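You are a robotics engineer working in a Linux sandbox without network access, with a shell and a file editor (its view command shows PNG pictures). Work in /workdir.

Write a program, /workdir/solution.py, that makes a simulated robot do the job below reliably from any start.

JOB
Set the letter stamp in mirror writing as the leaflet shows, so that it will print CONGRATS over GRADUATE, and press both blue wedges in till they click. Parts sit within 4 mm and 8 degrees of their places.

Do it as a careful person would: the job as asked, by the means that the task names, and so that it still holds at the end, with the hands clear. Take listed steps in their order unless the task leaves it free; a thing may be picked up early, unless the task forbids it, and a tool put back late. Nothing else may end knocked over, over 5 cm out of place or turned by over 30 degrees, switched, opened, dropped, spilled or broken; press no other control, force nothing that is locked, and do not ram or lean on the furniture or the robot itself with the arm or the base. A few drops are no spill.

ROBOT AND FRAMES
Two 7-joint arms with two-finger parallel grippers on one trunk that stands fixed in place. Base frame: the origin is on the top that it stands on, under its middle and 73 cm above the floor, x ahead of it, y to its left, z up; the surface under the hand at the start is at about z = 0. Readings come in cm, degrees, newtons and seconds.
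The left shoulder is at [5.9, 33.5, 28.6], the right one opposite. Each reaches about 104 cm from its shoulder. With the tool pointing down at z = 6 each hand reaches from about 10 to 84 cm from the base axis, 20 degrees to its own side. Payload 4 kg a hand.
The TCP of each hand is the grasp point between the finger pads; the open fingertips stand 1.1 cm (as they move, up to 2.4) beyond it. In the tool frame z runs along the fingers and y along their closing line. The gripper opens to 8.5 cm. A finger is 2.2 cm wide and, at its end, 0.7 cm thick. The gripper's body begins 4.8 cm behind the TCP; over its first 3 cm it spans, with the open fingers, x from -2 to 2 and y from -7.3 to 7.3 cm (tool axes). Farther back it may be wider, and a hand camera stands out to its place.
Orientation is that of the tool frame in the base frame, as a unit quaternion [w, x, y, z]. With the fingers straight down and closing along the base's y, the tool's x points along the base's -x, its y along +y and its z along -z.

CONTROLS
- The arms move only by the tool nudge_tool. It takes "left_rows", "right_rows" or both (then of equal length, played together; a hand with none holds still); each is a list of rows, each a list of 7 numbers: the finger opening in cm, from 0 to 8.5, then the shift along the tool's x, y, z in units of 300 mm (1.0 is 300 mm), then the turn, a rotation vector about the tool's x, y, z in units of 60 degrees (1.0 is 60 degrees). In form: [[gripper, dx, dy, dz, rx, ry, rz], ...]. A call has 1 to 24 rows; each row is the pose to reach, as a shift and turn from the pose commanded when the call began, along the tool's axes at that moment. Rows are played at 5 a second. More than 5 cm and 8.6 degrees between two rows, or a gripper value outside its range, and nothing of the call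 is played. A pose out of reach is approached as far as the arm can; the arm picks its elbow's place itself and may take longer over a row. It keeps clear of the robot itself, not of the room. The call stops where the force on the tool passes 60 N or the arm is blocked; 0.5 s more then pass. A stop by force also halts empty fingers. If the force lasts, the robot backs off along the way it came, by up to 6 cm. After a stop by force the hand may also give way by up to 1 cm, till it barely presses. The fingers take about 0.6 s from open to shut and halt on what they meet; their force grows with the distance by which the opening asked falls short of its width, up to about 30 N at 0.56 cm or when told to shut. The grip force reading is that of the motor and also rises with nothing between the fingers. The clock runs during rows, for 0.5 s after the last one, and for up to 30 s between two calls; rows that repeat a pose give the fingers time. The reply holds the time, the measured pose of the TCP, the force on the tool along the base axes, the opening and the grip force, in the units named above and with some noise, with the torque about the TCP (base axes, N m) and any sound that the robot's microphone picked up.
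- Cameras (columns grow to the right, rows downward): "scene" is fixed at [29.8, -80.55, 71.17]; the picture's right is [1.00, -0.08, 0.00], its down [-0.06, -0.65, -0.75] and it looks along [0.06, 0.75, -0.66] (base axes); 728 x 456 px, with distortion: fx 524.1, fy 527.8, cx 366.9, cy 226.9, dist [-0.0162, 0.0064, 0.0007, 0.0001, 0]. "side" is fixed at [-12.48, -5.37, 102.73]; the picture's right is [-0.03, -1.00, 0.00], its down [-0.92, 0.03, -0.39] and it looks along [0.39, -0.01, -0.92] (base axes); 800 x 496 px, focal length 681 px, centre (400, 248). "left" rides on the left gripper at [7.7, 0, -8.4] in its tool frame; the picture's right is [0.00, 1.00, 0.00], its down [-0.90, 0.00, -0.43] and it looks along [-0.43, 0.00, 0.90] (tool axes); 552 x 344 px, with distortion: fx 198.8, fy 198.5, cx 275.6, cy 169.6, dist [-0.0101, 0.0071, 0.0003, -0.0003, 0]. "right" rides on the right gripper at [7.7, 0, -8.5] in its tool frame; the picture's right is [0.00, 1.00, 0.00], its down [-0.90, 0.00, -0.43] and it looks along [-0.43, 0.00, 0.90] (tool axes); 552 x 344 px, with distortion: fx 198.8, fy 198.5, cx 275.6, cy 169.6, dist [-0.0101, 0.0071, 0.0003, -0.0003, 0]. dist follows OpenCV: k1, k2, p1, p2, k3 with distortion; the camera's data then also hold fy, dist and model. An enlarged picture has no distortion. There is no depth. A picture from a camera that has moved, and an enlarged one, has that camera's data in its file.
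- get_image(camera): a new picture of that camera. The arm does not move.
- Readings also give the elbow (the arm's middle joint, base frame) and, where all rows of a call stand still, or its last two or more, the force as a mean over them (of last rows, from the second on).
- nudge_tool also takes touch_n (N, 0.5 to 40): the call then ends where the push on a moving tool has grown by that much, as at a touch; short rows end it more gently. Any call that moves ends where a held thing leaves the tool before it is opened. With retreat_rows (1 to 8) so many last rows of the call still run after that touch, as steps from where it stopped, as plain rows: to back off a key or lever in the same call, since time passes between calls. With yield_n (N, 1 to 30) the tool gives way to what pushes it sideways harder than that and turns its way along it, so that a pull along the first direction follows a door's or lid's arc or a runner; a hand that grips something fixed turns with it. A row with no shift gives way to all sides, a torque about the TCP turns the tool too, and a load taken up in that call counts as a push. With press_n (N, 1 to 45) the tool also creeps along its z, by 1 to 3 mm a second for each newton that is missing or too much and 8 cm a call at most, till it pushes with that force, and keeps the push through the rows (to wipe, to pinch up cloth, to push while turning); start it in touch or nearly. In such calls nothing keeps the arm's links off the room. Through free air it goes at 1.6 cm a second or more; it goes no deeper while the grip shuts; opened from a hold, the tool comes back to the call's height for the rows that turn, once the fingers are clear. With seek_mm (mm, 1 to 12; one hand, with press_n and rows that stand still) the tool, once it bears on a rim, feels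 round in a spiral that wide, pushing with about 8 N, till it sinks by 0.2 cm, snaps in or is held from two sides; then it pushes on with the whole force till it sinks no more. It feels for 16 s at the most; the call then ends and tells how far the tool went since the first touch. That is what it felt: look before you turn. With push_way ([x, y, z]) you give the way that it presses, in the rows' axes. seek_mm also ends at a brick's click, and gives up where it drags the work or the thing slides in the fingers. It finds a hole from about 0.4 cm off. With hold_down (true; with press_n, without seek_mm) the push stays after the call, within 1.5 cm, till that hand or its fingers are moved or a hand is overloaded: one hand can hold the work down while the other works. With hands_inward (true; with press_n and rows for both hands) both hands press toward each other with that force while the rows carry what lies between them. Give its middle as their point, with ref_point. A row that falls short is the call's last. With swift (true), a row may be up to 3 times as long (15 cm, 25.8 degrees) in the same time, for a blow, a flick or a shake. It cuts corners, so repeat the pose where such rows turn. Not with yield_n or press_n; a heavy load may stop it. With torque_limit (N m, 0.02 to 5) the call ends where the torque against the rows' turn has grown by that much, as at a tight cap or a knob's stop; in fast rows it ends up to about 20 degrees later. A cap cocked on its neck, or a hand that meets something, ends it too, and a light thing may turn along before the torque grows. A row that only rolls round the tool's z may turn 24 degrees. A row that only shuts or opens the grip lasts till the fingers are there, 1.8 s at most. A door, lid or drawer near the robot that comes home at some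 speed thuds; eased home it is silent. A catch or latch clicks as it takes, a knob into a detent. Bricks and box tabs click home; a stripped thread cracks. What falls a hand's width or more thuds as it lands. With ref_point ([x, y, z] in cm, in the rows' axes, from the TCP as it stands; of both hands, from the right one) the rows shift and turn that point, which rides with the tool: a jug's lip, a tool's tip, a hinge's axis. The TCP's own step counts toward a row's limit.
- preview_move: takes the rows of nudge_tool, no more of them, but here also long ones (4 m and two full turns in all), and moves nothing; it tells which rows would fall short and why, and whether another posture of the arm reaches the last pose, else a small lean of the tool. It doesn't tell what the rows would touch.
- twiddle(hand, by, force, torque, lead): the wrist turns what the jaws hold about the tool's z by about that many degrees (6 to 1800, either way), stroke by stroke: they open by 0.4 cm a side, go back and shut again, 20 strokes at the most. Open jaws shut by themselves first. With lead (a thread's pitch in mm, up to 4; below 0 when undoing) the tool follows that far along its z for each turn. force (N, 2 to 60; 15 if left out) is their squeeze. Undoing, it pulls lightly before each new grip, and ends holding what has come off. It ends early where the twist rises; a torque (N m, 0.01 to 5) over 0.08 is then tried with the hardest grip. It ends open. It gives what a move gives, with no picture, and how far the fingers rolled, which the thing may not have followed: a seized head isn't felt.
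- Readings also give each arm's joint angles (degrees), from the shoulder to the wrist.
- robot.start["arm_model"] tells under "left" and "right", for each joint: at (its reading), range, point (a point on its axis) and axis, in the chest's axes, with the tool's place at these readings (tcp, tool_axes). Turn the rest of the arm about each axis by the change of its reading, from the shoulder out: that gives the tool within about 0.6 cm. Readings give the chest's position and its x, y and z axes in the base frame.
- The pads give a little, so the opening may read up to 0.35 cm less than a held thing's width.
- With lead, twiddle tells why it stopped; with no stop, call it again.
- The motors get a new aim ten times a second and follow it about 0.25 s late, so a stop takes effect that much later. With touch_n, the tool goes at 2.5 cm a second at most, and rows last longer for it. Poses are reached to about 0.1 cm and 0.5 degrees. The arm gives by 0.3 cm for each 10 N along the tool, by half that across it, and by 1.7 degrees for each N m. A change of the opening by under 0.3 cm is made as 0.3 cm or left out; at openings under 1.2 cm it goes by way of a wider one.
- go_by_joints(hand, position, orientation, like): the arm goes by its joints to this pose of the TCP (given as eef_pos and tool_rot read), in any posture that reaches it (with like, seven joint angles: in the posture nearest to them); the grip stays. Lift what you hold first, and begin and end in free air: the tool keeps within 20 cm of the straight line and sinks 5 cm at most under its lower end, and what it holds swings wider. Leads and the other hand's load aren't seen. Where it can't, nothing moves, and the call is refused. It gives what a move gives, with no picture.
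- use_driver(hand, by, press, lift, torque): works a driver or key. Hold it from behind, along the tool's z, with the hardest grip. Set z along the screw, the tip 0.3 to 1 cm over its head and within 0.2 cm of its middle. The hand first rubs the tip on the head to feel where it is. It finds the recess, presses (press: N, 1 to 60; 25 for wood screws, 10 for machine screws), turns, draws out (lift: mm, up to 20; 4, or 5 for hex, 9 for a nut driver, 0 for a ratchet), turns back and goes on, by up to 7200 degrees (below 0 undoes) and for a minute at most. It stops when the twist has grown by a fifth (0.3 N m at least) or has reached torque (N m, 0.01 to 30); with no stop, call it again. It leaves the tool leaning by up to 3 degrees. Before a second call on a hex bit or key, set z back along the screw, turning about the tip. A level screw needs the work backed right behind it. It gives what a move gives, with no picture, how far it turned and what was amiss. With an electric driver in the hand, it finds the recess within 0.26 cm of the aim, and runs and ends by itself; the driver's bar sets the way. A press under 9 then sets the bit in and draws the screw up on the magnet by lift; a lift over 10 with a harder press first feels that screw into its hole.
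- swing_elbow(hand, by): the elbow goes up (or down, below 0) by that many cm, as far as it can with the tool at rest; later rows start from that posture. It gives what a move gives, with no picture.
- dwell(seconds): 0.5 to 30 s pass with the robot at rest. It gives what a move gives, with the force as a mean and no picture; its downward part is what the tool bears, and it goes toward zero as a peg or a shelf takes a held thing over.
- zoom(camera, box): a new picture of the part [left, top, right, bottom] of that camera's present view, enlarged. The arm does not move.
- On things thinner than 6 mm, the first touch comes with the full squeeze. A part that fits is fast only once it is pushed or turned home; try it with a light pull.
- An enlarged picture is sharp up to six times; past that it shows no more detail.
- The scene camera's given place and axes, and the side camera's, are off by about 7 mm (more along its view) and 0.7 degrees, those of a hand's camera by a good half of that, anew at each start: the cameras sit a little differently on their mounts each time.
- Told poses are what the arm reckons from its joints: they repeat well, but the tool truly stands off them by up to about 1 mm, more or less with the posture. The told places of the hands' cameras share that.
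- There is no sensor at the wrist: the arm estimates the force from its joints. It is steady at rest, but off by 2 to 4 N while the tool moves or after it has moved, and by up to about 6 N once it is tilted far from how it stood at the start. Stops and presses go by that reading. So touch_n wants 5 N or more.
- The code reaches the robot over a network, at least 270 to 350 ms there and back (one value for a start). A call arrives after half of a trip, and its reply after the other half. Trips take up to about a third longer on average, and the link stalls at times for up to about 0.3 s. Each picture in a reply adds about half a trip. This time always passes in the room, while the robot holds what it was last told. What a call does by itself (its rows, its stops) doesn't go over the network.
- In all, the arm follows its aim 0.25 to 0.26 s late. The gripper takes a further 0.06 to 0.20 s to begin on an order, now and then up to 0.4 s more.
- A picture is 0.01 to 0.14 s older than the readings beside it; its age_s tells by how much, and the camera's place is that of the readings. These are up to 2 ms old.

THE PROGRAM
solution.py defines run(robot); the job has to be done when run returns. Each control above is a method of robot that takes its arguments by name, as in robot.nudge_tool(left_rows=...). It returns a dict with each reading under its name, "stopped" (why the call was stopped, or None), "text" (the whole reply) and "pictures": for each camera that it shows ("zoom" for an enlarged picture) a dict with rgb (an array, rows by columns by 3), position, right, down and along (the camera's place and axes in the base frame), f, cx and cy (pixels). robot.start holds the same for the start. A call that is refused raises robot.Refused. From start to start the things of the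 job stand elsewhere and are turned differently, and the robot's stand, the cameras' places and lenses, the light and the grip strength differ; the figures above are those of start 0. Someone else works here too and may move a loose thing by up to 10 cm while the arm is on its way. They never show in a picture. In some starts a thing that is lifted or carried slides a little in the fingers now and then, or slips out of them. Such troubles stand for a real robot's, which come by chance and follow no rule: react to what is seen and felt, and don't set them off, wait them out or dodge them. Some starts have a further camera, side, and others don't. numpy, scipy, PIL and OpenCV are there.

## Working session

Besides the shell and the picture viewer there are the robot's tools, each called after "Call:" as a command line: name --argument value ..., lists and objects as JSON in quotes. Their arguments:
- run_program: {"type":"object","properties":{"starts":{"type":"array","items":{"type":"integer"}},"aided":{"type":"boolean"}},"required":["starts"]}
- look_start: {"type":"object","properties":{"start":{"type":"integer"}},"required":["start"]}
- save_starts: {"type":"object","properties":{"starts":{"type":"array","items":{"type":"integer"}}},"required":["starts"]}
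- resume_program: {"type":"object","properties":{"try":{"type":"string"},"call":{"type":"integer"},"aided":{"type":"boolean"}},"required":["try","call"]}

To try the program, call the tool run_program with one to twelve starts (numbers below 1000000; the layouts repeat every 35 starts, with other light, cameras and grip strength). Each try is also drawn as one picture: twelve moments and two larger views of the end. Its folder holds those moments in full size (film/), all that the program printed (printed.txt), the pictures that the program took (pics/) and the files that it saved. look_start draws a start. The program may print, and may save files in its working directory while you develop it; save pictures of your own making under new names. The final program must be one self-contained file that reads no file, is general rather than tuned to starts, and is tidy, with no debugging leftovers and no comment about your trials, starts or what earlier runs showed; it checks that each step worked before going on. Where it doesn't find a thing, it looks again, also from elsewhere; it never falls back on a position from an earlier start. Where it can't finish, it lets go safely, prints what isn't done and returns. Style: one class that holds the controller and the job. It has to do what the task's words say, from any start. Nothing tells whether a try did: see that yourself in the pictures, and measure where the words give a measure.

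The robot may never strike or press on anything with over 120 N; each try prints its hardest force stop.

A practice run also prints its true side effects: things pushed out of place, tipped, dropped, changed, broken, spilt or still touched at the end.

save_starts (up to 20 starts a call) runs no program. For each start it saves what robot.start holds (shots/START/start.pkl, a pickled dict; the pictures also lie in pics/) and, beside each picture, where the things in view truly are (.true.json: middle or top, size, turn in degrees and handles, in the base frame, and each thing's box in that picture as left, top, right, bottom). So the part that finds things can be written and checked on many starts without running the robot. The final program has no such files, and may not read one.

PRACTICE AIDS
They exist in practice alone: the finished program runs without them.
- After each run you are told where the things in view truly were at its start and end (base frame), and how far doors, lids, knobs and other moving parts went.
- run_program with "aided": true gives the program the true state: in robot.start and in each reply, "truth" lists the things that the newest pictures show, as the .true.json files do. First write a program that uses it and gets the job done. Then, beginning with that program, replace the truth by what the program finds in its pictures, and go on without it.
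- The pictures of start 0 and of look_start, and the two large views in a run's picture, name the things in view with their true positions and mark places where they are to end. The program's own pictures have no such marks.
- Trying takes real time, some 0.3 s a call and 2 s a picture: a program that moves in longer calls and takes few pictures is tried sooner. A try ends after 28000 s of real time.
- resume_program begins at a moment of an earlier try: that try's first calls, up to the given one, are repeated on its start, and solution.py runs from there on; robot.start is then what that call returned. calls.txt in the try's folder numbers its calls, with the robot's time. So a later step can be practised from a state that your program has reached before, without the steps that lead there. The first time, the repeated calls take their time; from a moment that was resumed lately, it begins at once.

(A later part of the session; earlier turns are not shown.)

```bash
cd /workdir && ls && wc -l src/*.py && cat build.sh && cat src/a_head.py src/b_move.py
```

```text
__pycache__
ba0.py
ba1.py
ba1w.py
ba1w2.py
build.sh
cal0.pkl
col0.py
common.py
core.py
ds.py
ed1.py
ed2.py
ed3.py
explore_base.py
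geo.py
hand0.py
let0.py
let1.py
letters.pkl
lg.py
mont.py
o1
o2
off.py
pics
pr.py
runs
seg.py
shots
solution.py
src
src_v1
src_v2
start0
sub.py
t.py
t1.py
t2.py
t3.py
t4.py
t5.py
t6.py
t7.py
t_see.py
tr.py
v
  210 src/a_head.py
  189 src/b_move.py
  277 src/c_see.py
  277 src/d_survey.py
   96 src/dev_base.py
   27 src/dev_drop.py
   32 src/dev_ins.py
    8 src/dev_res.py
    2 src/dev_run.py
    4 src/dev_survey.py
    6 src/dev_t.py
   16 src/dev_wedge.py
  332 src/e_job.py
   64 src/motion0.py
    4 src/z_run.py
 1544 total
#!/bin/bash
cd /workdir/src
cat a_head.py b_move.py c_see.py d_survey.py $(ls e_*.py 2>/dev/null) > ../core.py
if [ -n "$1" ]; then cat ../core.py dev_base.py "$@" > ../solution.py; else cat ../core.py z_run.py > ../solution.py; fi
python3 -m py_compile ../solution.py
"""Sets the letter stamp in mirror writing and locks both rows with their wedges.

Lengths are in cm and angles in degrees. A pose is a 4 x 4 matrix in the base frame. The holder's
frame lies in the middle of its top, with the blue triangles at -x and the first row at +y. A part's
frame lies in the middle of its body and is parallel to the holder's once the part is set.
"""
import contextlib
import functools
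import itertools
from collections import Counter
from types import SimpleNamespace

import cv2
import numpy as np
from numpy.linalg import inv, norm
from scipy import ndimage
from scipy.spatial import ConvexHull
from scipy.spatial.transform import Rotation


def frame(shift=(0, 0, 0), turn=(0, 0, 0)):
    pose = np.eye(4)
    pose[:3, :3] = cv2.Rodrigues(np.radians(np.array(turn, float)))[0]
    pose[:3, 3] = shift
    return pose


def turn_of(pose):
    return Rotation.from_matrix(pose[:3, :3]).as_rotvec(degrees=True)


def twist(pose):
    return np.r_[pose[:3, 3], turn_of(pose)]


def apply(pose, points):
    return np.asarray(points, float) @ pose[:3, :3].T + pose[:3, 3]


def unit(vectors):
    return vectors / np.maximum(norm(vectors, axis=-1, keepdims=True), 1e-9)


def lattice(*axes):
    return np.stack(np.meshgrid(*axes, indexing='ij'), -1).astype(float)


def upright(point, yaw):
    """The tool pointing straight down, with its camera looking towards the heading yaw."""
    return frame(point, (0, 0, yaw)) @ frame(turn=(0, 180, 0))


def raised(pose, height):
    return frame((0, 0, height)) @ pose


def arc(x, y, rx, ry, start, end):
    return [(x + rx * np.cos(a), y + ry * np.sin(a)) for a in np.radians(np.linspace(start, end, 30))]


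def edge(start, end, way, layer, gap):
    """Rows of point, direction, the way in which the picture's layer gets darker, and that layer."""
    start, end = np.array(start, float), np.array(end, float)
    count = max(2, round(norm(end - start) / gap))
    points = start + np.outer((np.arange(count) + 0.5) / count, end - start)
    return np.c_[points, np.tile(np.r_[unit(end - start), way, layer], (count, 1))]


def block(*levels):
    """A convex body through rectangles, each given by its half sides and its height."""
    return ConvexHull([(a * x, b * y, z) for x, y, z in levels for a in (1, -1) for b in (1, -1)])


def glyph(*strokes):
    """A mirrored letter as a picture of the tile's face and as points round its outline."""
    ink = np.zeros((240, 180), np.uint8)
    for stroke in strokes:
        points = (np.array(stroke) * (-100, 100) + (89.5, 119.5)) * 16
        cv2.polylines(ink, [points.round().astype(np.int32)], False, 1, 27, shift=4)
    rims = []
    for contour in cv2.findContours(ink, cv2.RETR_LIST, cv2.CHAIN_APPROX_NONE)[0]:
        points = (contour[:, 0] - (89.5, 119.5)) / 100
        along = unit(np.roll(points, -5, 0) - np.roll(points, 5, 0))
        rims.append(np.c_[points, along][::9])
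    return SimpleNamespace(ink=cv2.GaussianBlur(ink.astype(np.float32), (0, 0), 5), rim=np.vstack(rims))


SIDE = {'left': 1, 'right': -1}
FACE_TINT, BLUE, PINKNESS, BLUENESS, SHADE = range(5)

ROWS = ('CONGRATS', 'GRADUATE')
WEDGE = 'wedge'
KINDS = [(*word, WEDGE) for word in ROWS]
SYMMETRIC = ('O', 'N', 'S', WEDGE)
GLYPHS = {
    'A': glyph([(-.526, -.8), (0, .8), (.526, -.8)], [(-.35, -.324), (.35, -.324)]),
    'C': glyph(arc(.033, 0, .545, .8, 47.5, 312.5)),
    'D': glyph([(-.461, -.8), (-.461, .8), *arc(-.154, 0, .659, .8, 90, -90), (-.461, -.8)]),
    'E': glyph([(.44, .8), (-.45, .8), (-.45, -.8), (.44, -.8)], [(-.45, 0), (.3, 0)]),
    'G': glyph([*arc(0, 0, .527, .8, 52, 329), (.49, -.083), (.034, -.083)]),
    'N': glyph([(-.476, -.8), (-.476, .8), (.476, -.8), (.476, .8)]),
    'O': glyph(arc(0, 0, .535, .8, 0, 360)),
    'R': glyph([(-.451, -.8), (-.451, .8), *arc(.028, .382, .433, .418, 90, -90), (-.451, -.036)],
               [(0, -.036), (.486, -.8)]),
    'S': glyph(arc(0, .4, .471, .4, 25.5, 268) + arc(0, -.4, .471, .4, 88, -154.5)),
    'T': glyph([(-.52, .8), (.52, .8)], [(0, .8), (0, -.8)]),
    'U': glyph([(-.478, .8), *arc(0, -.3, .478, .5, 180, 360), (.478, .8)]),
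}

# Half sizes of the things, and the heights of a letter's top and of the holder's top.
TILE_HALF = np.array([0.9, 1.2, 0.72])
WEDGE_HALF = np.array([0.7, 1.2, 0.72])
HOLDER_HALF = np.array([9.8, 4.8, 0.75])
SLOT_HALF = np.array([8.02, 1.228])
LETTER_TOP = 0.98
HOLDER_TOP = 1.8
ROW_Y = (2.25, -2.25)
TRIANGLE_X = -8.85
SLOT_DEPTH = 0.58
PITCH = 1.805
WEDGE_X = -7.22
TILE_BODY = block((0.885, 1.185, 0.705), (0.885, 1.185, -0.705))
WEDGE_BODY = block((0.695, 1.195, 0.715), (0.695, 1.195, -0.27), (0.47, 1.1, -0.715))
FACE = lattice(np.linspace(-0.77, 0.77, 12), np.linspace(-1.05, 1.05, 16), [0.85]).reshape(-1, 3)

# How a part can lie: face up, on a side or an end with its face towards +x, and face down.
RESTS = [np.eye(4), *(frame(turn=(0, 90, 0)) @ frame(turn=(0, 0, turn)) for turn in range(0, 360, 90)),
         frame(turn=(0, 180, 0))]

# The hand camera's whole picture, and the part of the table that is mapped.
PICTURE = np.array([552, 344])
CELL = 0.25
TABLE = lattice(np.arange(-8, 68, CELL), np.arange(-66, 66, CELL), [0])[:, :, 0]
STATIONS = (6, 23, 40)

# Roll, lean and shift of the tool about the holder; the last ones stand in for any that can't be had.
CALIBRATION_VIEWS = ((70, 0, (-4, 10, -24)), (70, 0, (-4, -10, -14)), (135, -20, (-6, 0, -13)),
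                     (190, 20, (-6, 0, -20)), (270, 0, (-4, 10, -14)), (270, 0, (-4, -10, -24)),
                     (200, 0, (0, 8, -24)), (160, 0, (-6, -8, -17)), (110, 15, (-6, 0, -18)))

# What stands at the back of the table is taken to be as high as the tub and to rise like the leaflet.
TUB_HEIGHT = 10.5
TUB_FLARE = 0.8
LEAFLET_SLOPE = 3.0

# Scores of a fit, finger openings, and how far the wrist is behind the grasp point.
SURE, FAIR, DOUBTFUL = 0.8, 0.68, 0.45
WIDE = 8.5
WRIST = 31.0
TIP = 2.4
SPARE = (0.9, 0.5)
GRIP_HEIGHT = 0.13
HOVER = 4.5
CARRY = 4.6
MARGIN = 0.8
SLACKS = (0, 0.5, 1.0, 1.5)
GENTLE = 10
ATTEMPTS = 12


def half_size(kind):
    return WEDGE_HALF if kind == WEDGE else TILE_HALF


def extent(kind, pose):
    """Half the size of a part along the axes in which its pose is given."""
    return abs(pose[:3, :3]) @ half_size(kind)


def face_up(pose):
    return pose[2, 2] > 0.7


def name(kind):
    return 'a wedge' if kind == WEDGE else f'the letter {kind}'


def hand_boxes(opening):
    """The hand as boxes in the tool frame, each by its lowest and highest corner; fingers first."""
    pad, tip = opening / 2, np.sqrt(5.7 ** 2 - (opening / 2 - 0.5) ** 2) - 3.2
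    finger = [((-1.1, pad, tip - 3.8), (1.1, pad + 0.7, tip)),
              ((-1.1, pad + 0.7, tip - 4.4), (1.1, pad + 1.35, tip - 0.7)),
              ((-1.5, pad, tip - 6.4), (1.5, pad + 3.2, tip - 4.2)),
              ((-1.9, 0, -8.6), (1.9, min(pad + 4.2, 7.3), -4.8))]
    boxes = finger + [((x0, -y1, z0), (x1, -y0, z1)) for (x0, y0, z0), (x1, y1, z1) in finger]
    return np.array(boxes + [((-0.9, -7, -8.2), (0.9, 7, -6)), ((-5.6, -2, -12.4), (-3, 2, -8.5)),
                             ((3.5, -1.6, -12.5), (9.8, 1.6, -8.2)), ((3, -4.8, -17), (7.7, 4.8, -14)),
                             ((-3.8, -2, -34), (3.8, 2, -9)), ((-2, -3.8, -34), (2, 3.8, -9))])


@functools.cache
def hand_points(opening):
    """Points over the hand's surface, closest together on the fingertips."""
    points = []
    for low, high in hand_boxes(opening):
        gap = 0.3 if high[2] > 0 else 1.0 if low[2] > -20 else 2.0
        grid = lattice(*[np.linspace(a, b, int(np.ceil((b - a) / gap)) + 1) for a, b in zip(low, high)])
        points.append(grid[((grid == low) | (grid == high)).any(-1)])
    return np.vstack(points)


class Trouble(Exception):
    """A step that could not be done."""


def require(condition, trouble):
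    if not condition:
        raise Trouble(trouble)


class StampSetter:
    """The controller and the job."""

    def __init__(self, robot):
        self.robot = robot
        self.state = dict(robot.start)
        self.aim = {hand: self.tool(hand) for hand in SIDE}
        self.opening = dict.fromkeys(SIDE, WIDE)
        self.lens = robot.start['pictures']
        self.shoulder = {hand: np.add(robot.start['arm_model'][hand]['point'][1], robot.start['chest position'])
                         for hand in SIDE}
        self.told_mount = {hand: inv(self.aim[hand]) @ self.camera_pose(self.lens[hand]) for hand in SIDE}
        self.mount = dict(self.told_mount)
        self.white = {}
        self.room = None
        self.slack = 0
        self.holder = None
        self.parts = []
        self.filled = [0, 0]
        self.active = None
        self.held = None
        self.failed = []
        self.clicked = False
        self.locked = [False, False]

    # ------------------------------------------------------------------ moving

    def tool(self, hand):
        w, x, y, z = self.state[hand + '_tool_rot']
        return frame(self.state[hand + '_eef_pos'], Rotation.from_quat([x, y, z, w]).as_rotvec(degrees=True))

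    def rows(self, hand, poses):
        """Poses as the robot takes them: steps from the present aim, with turns that run on past 180 degrees."""
        rows, last = [], np.zeros(3)
        for pose in poses:
            shift, turn = np.split(twist(inv(self.aim[hand]) @ pose), 2)
            last = turn + 360 * round((last - turn) @ unit(turn) / 360) * unit(turn)
            rows.append([float(v) for v in (self.opening[hand], *shift / 30, *last / 60)])
        return {hand + '_rows': rows}

    def play(self, hand, poses, **options):
        """Takes the tool through the poses; tells whether it got to the last one."""
        for first in range(0, len(poses), 20):
            batch = poses[first:first + 20]
            reply = self.robot.nudge_tool(**self.rows(hand, batch), **options)
            self.state.update(reply)
            self.clicked |= any(sound in str(reply.get('heard')) for sound in ('click', 'snap'))
            error = twist(inv(batch[-1]) @ self.tool(hand))
            if self.state['stopped'] or norm(error[:3]) > 0.8 or norm(error[3:]) > 2.5:
                self.aim[hand] = self.tool(hand)
                return False
            self.aim[hand] = batch[-1]
        return True

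    @staticmethod
    def line(start, end, stride=4.9, angle=8.5):
        turn, shift = turn_of(inv(start) @ end), end[:3, 3] - start[:3, 3]
        count = max(1, int(np.ceil(max(norm(shift) / stride, norm(turn) / angle))))
        return [frame(shift * k / count) @ start @ frame(turn=turn * k / count) for k in range(1, count + 1)]

    def move(self, hand, goal, stride=2.0, **options):
        """Moves the tool in a straight line."""
        return self.play(hand, self.line(self.aim[hand], goal, stride), **options)

    def set_fingers(self, hand, opening):
        self.opening[hand] = opening
        self.play(hand, [self.aim[hand]] * 2)
        return self.state[hand + '_grip_width']

    def to_polar(self, hand, pose):
        """Radius, heading, height, roll and lean of a tool pose about the arm's own column.

        The roll runs from 0 to 360 over the range of the last joint."""
        offset = pose[:2, 3] - self.shoulder[hand][:2]
        heading = np.degrees(np.arctan2(offset[1], offset[0]))
        local = frame(turn=(0, 0, -heading)) @ pose
        lean = unit(np.cross((0, 0, -1), local[:3, 2])) * np.degrees(np.arccos(np.clip(-local[2, 2], -1, 1)))
        x, y = -(frame(turn=-lean) @ local)[:2, 0]
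        return np.array([norm(offset), heading, pose[2, 3], SIDE[hand] * np.degrees(np.arctan2(y, x)) % 360, *lean[:2]])

    def from_polar(self, hand, polar):
        radius, heading, height, roll, *lean = polar
        return (frame((*self.shoulder[hand][:2], 0), (0, 0, heading)) @ frame((radius, 0, height), (*lean, 0))
                @ upright((0, 0, 0), SIDE[hand] * roll))

    def sweep(self, hand, corners):
        """Tool poses along a path whose corners are given in polar form."""
        poses = [self.from_polar(hand, corners[0])]
        for start, end in itertools.pairwise(corners):
            change = end - start
            length = norm((change[0], np.radians(change[1]) * max(start[0], end[0]), change[2]))
            angle = abs(change[1] + SIDE[hand] * change[3]) + norm(change[4:])
            count = max(1, int(np.ceil(max(length / 4.5, angle / 8))))
            for k in range(1, count + 1):
                poses += self.line(poses[-1], self.from_polar(hand, start + change * k / count))
        return poses[1:]

    def route(self, hand, goal, start=None):
        """The shortest of several paths through free air to a pose, or None."""
        first, last = self.to_polar(hand, self.aim[hand] if start is None else start), self.to_polar(hand, goal)
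        if start is None:
            first[3] += 360 * round((180 - self.state[hand + '_joint angles'][6] - first[3]) / 360)
        paths = [[first, last]]
        for height in (0, 13, 20):
            up = [np.r_[polar[:2], max(polar[2], height), polar[3:]] for polar in (first, last)]
            paths.append([first, *up, last])
            for x, y in itertools.product((30, 24), (0, 12, -12, 24, -24)):
                hub = self.to_polar(hand, upright((x, y, max(up[0][2], up[1][2])), 0))[:3]
                paths.append([first, up[0], np.r_[hub, first[3:]], np.r_[hub, last[3:]], up[1], last])
        paths.sort(key=lambda path: np.sum(norm(np.diff(path, axis=0)[:, :3] * (1, 0.7, 2), axis=1)))
        opening = self.held.width if self.held else self.opening[hand]
        ends = [self.from_polar(hand, polar) for polar in (first, last)]
        needed = min(1.0, min(self.clearance(ends, opening)) - 0.1)
        reach = min(0, *(self.reach(hand, pose) for pose in ends)) - 0.1
        for path in paths:
            corners = [b for a, b in itertools.pairwise([None] + path) if a is None or norm(a - b) > 1e-6]
            poses = self.sweep(hand, corners * (1 if len(corners) > 1 else 2))
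            if (min(self.reach(hand, pose) for pose in poses) > reach
                    and min(self.clearance(poses, opening)) > needed):
                return poses
        return None

    def in_reach(self, hand, *stretches):
        """Asks the robot whether the arm can follow these stretches of poses."""
        poses = [part[k] for part in stretches for k in range(len(part) - 1, -1, -(len(part) // 11 + 1))[::-1]]
        try:
            return 'fall short' not in self.robot.preview_move(**self.rows(hand, poses))['text']
        except self.robot.Refused:
            return False

    def travel(self, hand, goal):
        """Takes a hand through free air to a pose."""
        self.use(hand)
        poses = self.route(hand, goal)
        if poses is None or not self.play(hand, poses):
            return False
        # The joints' friction explains only a small error; the rest is an error of the aim kept here.
        error, friction = twist(inv(goal) @ self.tool(hand)), np.repeat((0.15, 0.3), 3)
        error -= 0.7 * np.clip(error, -friction, friction)
        self.aim[hand] = goal @ frame(error[:3], error[3:])
        return True

    def use(self, hand):
        """Parks the other arm, if that one was at work."""
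        other, self.active = self.active, hand
        if other not in (hand, None):
            side = SIDE[other]
            poses = self.route(other, upright((22, 58 * side, 25), 177 * side))
            if poses is None or not self.play(other, poses):
                self.active = other
                raise Trouble(f'the {other} arm could not be parked')

    def reach(self, hand, pose):
        """How many cm the wrist is inside the range that the arm can give it."""
        distance = norm(apply(pose, (0, 0, -WRIST)) - self.shoulder[hand])
        return min(distance - 25.5, 71.5 - distance)

    def clearance(self, poses, opening, ignore=None):
        """The least free room round the hand at these poses: to the room's rough map, and to the measured things."""
        if self.room is None:
            return 9.0, 9.0
        points = np.array([apply(pose, hand_points(opening)) for pose in poses])
        cells = (points - (*TABLE[0, 0, :2], 0)) / (2 * CELL)
        room = ndimage.map_coordinates(self.room, cells.T, order=1, mode='nearest').min() - MARGIN
        least = points[:, hand_points(opening)[:, 2] < -4, 2].min() - 1
        points = points[points[..., 2] < 6]
        boxes = [(part.pose, WEDGE_HALF) if part.kind == WEDGE else
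                 (part.pose @ frame((0, 0, 0.06)), TILE_HALF + (0, 0, 0.06))
                 for part in self.parts if part is not ignore]
        if ignore is not self.holder:
            boxes.append((self.holder.pose @ frame((0, 0, -HOLDER_HALF[2])), HOLDER_HALF))
            boxes += [(self.place(row, index) @ frame((0, 0, 0.06)), TILE_HALF + (0, 0, 0.06))
                      for row, count in enumerate(self.filled) for index in range(count)]
        for pose, half in boxes:
            near = points[norm(points - pose[:3, 3], axis=1) < norm(half) + 1.5]
            beyond = abs(apply(inv(pose), near)) - half
            least = np.min(norm(np.maximum(beyond, 0), axis=1) + np.minimum(beyond.max(1), 0), initial=least)
        return room, least

    def effort(self, hand, poses, opening, ignore=None):
        """How awkward a set of tool poses is; infinite if they can't be had."""
        reach = min(self.reach(hand, pose) for pose in poses)
        roll = abs(self.to_polar(hand, poses[0])[3] - 180)
        if reach < 0 or roll > 172:
            return np.inf
        room, gap = self.clearance(poses, opening, ignore)
        if room < -self.slack or gap < 0.02:
            return np.inf
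        return 3 * max(0.4 - min(room, gap), 0) + 0.1 * max(4 - reach, 0) + 0.03 * max(roll - 140, 0) + roll / 1000
```

```bash
cd /workdir && cat src/c_see.py
```

```text
    # ------------------------------------------------------------------ pictures

    def look(self, hand, point=None, radius=3.0):
        """A picture from the hand's camera: all of it, or enlarged round a point."""
        size, corner = PICTURE, np.zeros(2)
        if point is not None:
            lens = self.lens[hand]
            local = apply(inv(self.tool(hand) @ self.mount[hand]), point)
            size = PICTURE * np.clip(2 * radius * lens['f'] / local[2] / PICTURE[1], 1 / 6, 1)
            centre = local[:2] / local[2] * lens['f'] + (lens['cx'], lens['cy'])
            corner = np.clip(centre - size / 2, 0, PICTURE - size)
        box = [int(round(v)) for v in (*corner, *(corner + size))]
        reply = self.robot.zoom(camera=hand, box=box)
        return self.develop(hand, reply['pictures']['zoom'], self.state[hand + '_grip_width'])

    def develop(self, hand, picture, opening):
        """Balances a picture's colours, splits it into layers and marks where the fingers hide it."""
        rgb = cv2.GaussianBlur(picture['rgb'].astype(np.float32), (0, 0), 0.8)
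        if hand not in self.white:
            self.white[hand] = self.find_white(rgb)
        rgb /= self.white[hand]
        red, green, blue = rgb.transpose(2, 0, 1)
        logs = cv2.GaussianBlur(np.log(rgb + 8), (0, 0), picture['f'] / 800)
        glare = np.minimum(logs[..., 0] - logs[..., 2] - 0.15, 0)
        face = logs[..., 1] - 0.75 * logs[..., 2] + 1.5 * glare
        tool = self.camera_pose(picture) @ inv(self.told_mount[hand])
        view = SimpleNamespace(
            hand=hand, tool=tool, pose=tool @ self.mount[hand], rgb=rgb,
            f=picture['f'], centre=np.array([picture['cx'], picture['cy']]) - 0.5,
            layers=np.stack([300 * face, blue, 2.5 * ((red + blue) / 2 - green),
                             150 * (blue - red) / (rgb.mean(2) + 60), 150 * np.log(blue + 30)]),
            clear=np.ones(green.shape, np.uint8))
        for low, high in hand_boxes(opening)[:8]:
            self.hide(view, tool, low, high)
        view.clear = cv2.erode(view.clear, np.ones((7, 7), np.uint8), borderValue=0)
        return view

    def hide(self, view, pose, low, high):
        """Takes what a box covers out of a picture."""
        corners = self.project(view, apply(pose, list(itertools.product(*zip(low, high)))))
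        cv2.fillConvexPoly(view.clear, cv2.convexHull(corners.astype(np.int32)), 0)

    @staticmethod
    def camera_pose(picture):
        axes = np.stack([picture['right'], picture['down'], picture['along']], 1)
        return frame(picture['position'], Rotation.from_matrix(axes).as_rotvec(degrees=True))

    @staticmethod
    def find_white(rgb):
        """The colour cast, from the grey and white things in a picture."""
        pixels = rgb[(rgb[..., 1] > 60) & (rgb[..., 1] < 235)]
        tints = np.log((pixels + 6) / (pixels[:, 1:2] + 6))
        white = np.median(tints[abs(tints[:, 0] - tints[:, 2]) < 0.25], 0)
        for _ in range(3):
            white = np.median(tints[norm(tints - white, axis=1) < 0.1], 0)
        return np.exp(white)

    @staticmethod
    def project(view, points, pose=None):
        local = apply(inv(view.pose if pose is None else pose), points)
        return local[..., :2] / np.maximum(local[..., 2:], 0.1) * view.f + view.centre

    def sample(self, view, points):
        """The colours at an array of points in the room; NaN where they are hidden."""
        pixels = self.project(view, points).astype(np.float32)
        colours = cv2.remap(view.rgb, pixels, None, cv2.INTER_LINEAR)
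        colours[cv2.remap(view.clear, pixels, None, cv2.INTER_NEAREST) == 0] = np.nan
        return colours

    @staticmethod
    def tints(colours):
        """How pink, how blue and how warm colours are, whatever their brightness."""
        red, green, blue = np.moveaxis(np.log(np.maximum(colours, 0) + 12), -1, 0)
        lit = np.clip(colours.max(-1) / 25 - 1, 0, 1)
        return (np.clip(((red + blue) / 2 - green - 0.03) / 0.08, 0, 1) * lit * (blue - red < 0.25),
                np.clip((blue - red - 0.3) / 0.3, 0, 1) * lit * (red + blue - 2 * green > -0.4),
                red - blue)

    # ------------------------------------------------------------------ fitting shapes to edges

    def outline(self, kind, eye):
        """The edges of a thing that show from the point eye, all in the thing's frame."""
        if kind == 'holder':
            return self.holder_edges()
        body, layer = (WEDGE_BODY, BLUENESS) if kind == WEDGE else (TILE_BODY, PINKNESS)
        facing = body.equations[:, :3] @ unit(eye) + body.equations[:, 3] / norm(eye) > 0.15
        edges = []
        for face, corner in zip(*np.nonzero(facing[:, None] & ~facing[body.neighbors])):
            inner, start, end = body.points[np.roll(body.simplices[face], -corner)]
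            edges.append(edge(start, end, unit(start - inner), layer, 0.12))
        if kind == WEDGE and unit(eye)[2] > 0.3:
            for start, end in itertools.pairwise(np.array([(1, 1, 1), (-1, 1, 1), (-1, -1, 1), (1, -1, 1), (1, 1, 1)])):
                outward = (start + end) / 2 * (1, 1, 0)
                if outward @ unit(eye - start * WEDGE_HALF) > 0.15:
                    edges.append(edge(start * WEDGE_HALF, end * WEDGE_HALF, outward, SHADE, 0.12))
        if kind in GLYPHS and unit(eye)[2] > 0.3:
            x, y, dx, dy = GLYPHS[kind].rim.T
            wall_shows = -dy * (eye[0] - x) + dx * (eye[1] - y) > 0
            z, zero = np.where(wall_shows, TILE_HALF[2], LETTER_TOP), np.zeros(len(x))
            edges.append(np.c_[x, y, z, dx, dy, zero, dy, -dx, zero, zero + FACE_TINT])
        return np.vstack(edges)

    @staticmethod
    def face(letter, eye):
        """The pattern of light and dark that a raised letter makes on its tile, seen from the point eye."""
        smear = np.linspace(-0.5, 0.5, 5)[:, None, None] * (LETTER_TOP - TILE_HALF[2]) * eye[:2] / max(eye[2], 1)
        pixels = np.float32(100 * (FACE[:, :2] + smear) + (89.5, 119.5))
        ink = cv2.remap(GLYPHS[letter].ink, pixels, None, cv2.INTER_LINEAR).max(0)
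        return unit(ink.mean() - ink)

    def holder_edges(self):
        """The holder's rim and the rims of the slots, as far as these are empty."""
        (length, width, _), (end, half) = HOLDER_HALF, SLOT_HALF
        edges = []
        for s in (1, -1):
            edges += [edge((1 - length, s * width, 0), (length - 1, s * width, 0), (0, s, 0), BLUE, 0.3),
                      edge((s * length, 1 - width, 0), (s * length, width - 1, 0), (s, 0, 0), BLUE, 0.2)]
        for y, count in zip(ROW_Y, self.filled):
            free = end - count * (2 * TILE_HALF[0]) - (0.8 if count else 0.1)
            for s in (1, -1):
                if free > 1 - end:
                    edges.append(edge((0.1 - end, y + s * half, 0), (free, y + s * half, 0), (0, -s, 0), BLUE, 0.2))
                if count == 0 or (s < 0 and free > -end):
                    edges.append(edge((s * end, y - 1.1, 0), (s * end, y + 1.1, 0), (-s, 0, 0), BLUE, 0.15))
        return np.vstack(edges)

    def find_edges(self, view, kind, pose, reach):
        """Searches across each edge of a thing, so many cm to either side, for the picture's edge."""
        eye = apply(inv(pose), view.pose[:3, 3])
        edges = self.outline(kind, eye)
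        points, layer = edges[:, :3], edges[:, 9].astype(int)
        pixels, along, across = (self.project(view, apply(pose, points + 0.01 * way))
                                 for way in (0, edges[:, 3:6], edges[:, 6:9]))
        along = unit(along - pixels)
        normal = along[:, ::-1] * (1, -1)
        normal *= np.sign(np.sum(normal * (across - pixels), 1))[:, None]
        scale = view.f / norm(eye)
        span = max(reach * scale, 1.5)
        steps = np.arange(-np.ceil(span) - 1.5, np.ceil(span) + 1.6, 0.5)
        probes = (pixels[:, None, None] + normal[:, None, None] * steps[:, None, None]
                  + along[:, None, None] * np.array([[-1.5], [0], [1.5]]))
        where = [np.broadcast_to(layer[:, None, None], probes.shape[:3]), probes[..., 1], probes[..., 0]]
        profile = ndimage.map_coordinates(view.layers, where, order=1).mean(2)
        seen = ndimage.map_coordinates(view.clear, [pixels[:, 1], pixels[:, 0]], order=0) > 0
        fall = (profile[:, :-4] - profile[:, 4:]) * np.exp(-0.5 * (steps[2:-2] / span / 1.5) ** 2)
        fall[layer == SHADE] = abs(fall[layer == SHADE])
        best, each = np.argmax(fall[:, 1:-1], 1) + 1, np.arange(len(fall))
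        before, peak, after = (fall[each, best + k] for k in (-1, 0, 1))
        offset = steps[best + 2] + np.clip((before - after) / np.minimum(before - 2 * peak + after, -1e-6), -2, 2) / 4
        weight = np.clip(peak / 4 - 1, 0, 1) * seen
        for k in set(layer[seen]):
            weight[layer == k] *= np.clip(3 * peak[layer == k] / max(np.median(peak[seen & (layer == k)]), 1), 0, 1)
        close = abs(offset) < max(0.045 * scale, 0.8)
        return SimpleNamespace(points=points, pixels=pixels + normal * offset[:, None], normal=normal,
                               weight=weight, span=span, seen=seen.mean(),
                               support=np.sum(weight * close) / max(seen.sum(), 20))

    def misfit(self, view, found, pose, camera=None):
        return np.sum((self.project(view, apply(pose, found.points), camera) - found.pixels) * found.normal, 1)

    @staticmethod
    def solve(residuals, size, finds):
        """Robust least squares; the residuals are those of the edges found, then those of the priors."""
        weight = np.concatenate([found.weight for found in finds])
        span = np.concatenate([np.full(len(found.weight), found.span) for found in finds])
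        start = residuals(np.zeros(size))
        slope = np.stack([residuals(step) - start for step in 1e-3 * np.eye(size)], 1) / 1e-3
        step, trust = np.zeros(size), np.ones(len(start))
        for _ in range(6):
            error = (start + slope @ step)[:len(weight)]
            trust[:len(weight)] = np.sqrt(weight / (1 + (3 * error / span) ** 2)) / (0.5 + span / 4)
            step = np.linalg.lstsq(slope * trust[:, None], -start * trust, rcond=None)[0]
        return step

    def fit(self, views, kind, pose, spread, reaches=(0.25, 0.15, 0.08, 0.05), anchor=None):
        """Fits a thing's pose to pictures; it is expected within spread (cm, degrees) of the anchor."""
        back = inv(pose if anchor is None else anchor)
        for reach in reaches:
            finds = [self.find_edges(view, kind, pose, reach) for view in views]

            def residuals(step):
                moved = pose @ frame(step[:3], step[3:])
                errors = [self.misfit(view, found, moved) for view, found in zip(views, finds)]
                return np.concatenate(errors + [twist(back @ moved) / spread])

            step = self.solve(residuals, 6, finds)
            pose = pose @ frame(step[:3], step[3:])
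        finds = [self.find_edges(view, kind, pose, 0.12) for view in views]
        scores = [found.support for found in finds] + [self.likeness(view, kind, pose) for view in views if kind in GLYPHS]
        return SimpleNamespace(kind=kind, pose=pose, score=np.mean(scores), seen=np.mean([found.seen for found in finds]))

    def likeness(self, view, letter, pose):
        """How well the face of a tile at this pose matches a letter, from -1 to 1; middling if it is turned away."""
        eye = apply(inv(pose), view.pose[:3, 3])
        face = ndimage.map_coordinates(view.layers[FACE_TINT], self.project(view, apply(pose, FACE)).T[::-1], order=1)
        return unit(face - face.mean()) @ self.face(letter, eye) if unit(eye)[2] > 0.3 else 0.6

    # ------------------------------------------------------------------ finding things

    def spots(self, view, centre, radius):
        """Pink and blue patches of a part's size, level with the centre, as (is it blue, point), nearest first."""
        cell = CELL if radius > 20 else 0.1
        points = lattice(*[np.arange(-radius, radius, cell)] * 2, [0])[:, :, 0] + centre
        found = []
        for blue, tint in enumerate(self.tints(self.sample(view, points))[:2]):
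            tint = ndimage.gaussian_filter(np.nan_to_num(tint), 0.7 / cell)
            peaks = (tint > 0.35) & (tint == ndimage.maximum_filter(tint, round(2 / cell)))
            found += [(bool(blue), point) for point in points[peaks]]
        return sorted(found, key=lambda spot: norm(spot[1] - centre))

    def guess_letters(self, view, point):
        """The likeliest letters and poses for a tile near a point, by matching its face."""
        scale = view.f / norm(view.pose[:3, 3] - point)
        image = np.pad(cv2.GaussianBlur(view.layers[FACE_TINT], (0, 0), 0.05 * scale), 1, 'edge')
        tilts = [(0, 0, 0)] + [(14 * np.cos(a), 14 * np.sin(a), 0) for a in np.radians(range(0, 360, 60))]
        poses = [frame(point, tilt) @ frame(turn=(0, 0, yaw)) for tilt in tilts for yaw in range(0, 180, 10)]
        shifts = apply(view.pose, lattice(*[np.linspace(-0.66, 0.66, 12)] * 2, [0]).reshape(-1, 3)) - view.pose[:3, 3]
        pixels = (np.array([self.project(view, apply(pose, FACE)) for pose in poses])[:, None]
                  + (self.project(view, point + shifts) - self.project(view, point))[:, None])
        pixels = np.clip(pixels + 1.5, 0, np.array(image.shape[::-1]) - 1).astype(np.int32)
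        faces = image[pixels[..., 1], pixels[..., 0]]
        faces = unit(faces - faces.mean(-1, keepdims=True))
        guesses = []
        eyes = [apply(inv(pose), view.pose[:3, 3]) for pose in poses]
        for letter in GLYPHS:
            for s in (1,) if letter in SYMMETRIC else (1, -1):
                match = np.einsum('ijk,ik->ij', faces, [self.face(letter, eye * (s, s, 1))[::s] for eye in eyes])
                i, j = np.unravel_index(np.argmax(match), match.shape)
                guesses.append((match[i, j], letter, frame(shifts[j]) @ poses[i] @ np.diag((s, s, 1, 1))))
        return [guess[1:] for guess in sorted(guesses, key=lambda guess: -guess[0])[:4]]

    def identify(self, view, blue, point):
        """The part that best explains the patch at a point."""
        if blue:
            guesses = [(WEDGE, frame(point, (0, 0, yaw))) for yaw in range(0, 180, 20)]
        else:
            guesses = self.guess_letters(view, point)
        fits = []
        for kind, pose in guesses:
            level = frame(point, (0, 0, np.degrees(np.arctan2(pose[1, 0], pose[0, 0]))))
            reaches = (0.5, 0.35) * blue + (0.25, 0.15, 0.08, 0.05)
            fits.append(self.fit([view], kind, pose, (1, 1, 0.15, 6, 6, 30), reaches, level))
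        part = max(fits, key=lambda part: part.score)
        ray, excess = part.pose[:3, 3] - view.pose[:3, 3], part.pose[2, 3] - point[2]
        part.pose[:3, 3] -= ray / ray[2] * (excess - np.clip(excess, -0.35, 0.2))
        return part

    def match_holder(self, view):
        """The holder in a wide picture, by its light frame, its dark slots and its blue triangles."""
        x, y = np.moveaxis(abs(lattice(np.arange(-10.4, 10.5, 0.4), np.arange(-5.2, 5.3, 0.4))), -1, 0)
        inside = (x < HOLDER_HALF[0]) & (y < HOLDER_HALF[1])
        slots = (x < SLOT_HALF[0]) & (abs(y - ROW_Y[0]) < SLOT_HALF[1])
        pattern = cv2.GaussianBlur(np.float32(0.5 * inside - slots), (0, 0), 0.7)
        ground = lattice(*[np.arange(-48, 48, 0.4)] * 2, [0])[:, :, 0]
        guesses = []
        for yaw in range(0, 180, 5):
            points = apply(frame((30, view.pose[1, 3], HOLDER_TOP), (0, 0, yaw)), ground)
            colours = self.sample(view, points)
            pink, blue, _ = self.tints(colours)
            light = np.float32(colours[..., 2] * (1 - 0.7 * pink) * (1 - 0.7 * blue))
            light[np.isnan(light)] = np.nanmedian(light)
            light += np.random.default_rng(0).normal(0, 3, light.shape)
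            match = cv2.matchTemplate(light, pattern, cv2.TM_CCOEFF_NORMED)
            i, j = np.unravel_index(np.argmax(match), match.shape)
            guesses.append((match[i, j], frame(points[i + len(x) // 2, j + len(x[0]) // 2], (0, 0, yaw))))
        pose = max(guesses, key=lambda guess: guess[0])[1]
        pose = max((pose, pose @ frame(turn=(0, 0, 180))), key=lambda turned: self.triangles(view, turned))
        return self.fit([view], 'holder', pose, (1, 1, 0.2, 1, 1, 5), (0.7, 0.5, 0.3, 0.2, 0.1))

    def triangles(self, view, pose):
        """Above 0 if the picture shows the triangles where this pose of the holder has them."""
        marks = lattice(TRIANGLE_X + np.linspace(-0.6, 0.6, 7), np.linspace(-1.4, 1.4, 15), [0]).reshape(-1, 3)
        ends = [apply(pose, (marks + (0, y, 0)) * (s, 1, 1)) for s in (1, -1) for y in ROW_Y]
        cool = -self.tints(self.sample(view, np.array(ends)))[2]
        contrast = np.sort(cool, 1)[:, -6] - np.median(cool, 1)
        return np.nansum((np.minimum(contrast, 0.25) - 0.1) * (1, 1, -1, -1))
```

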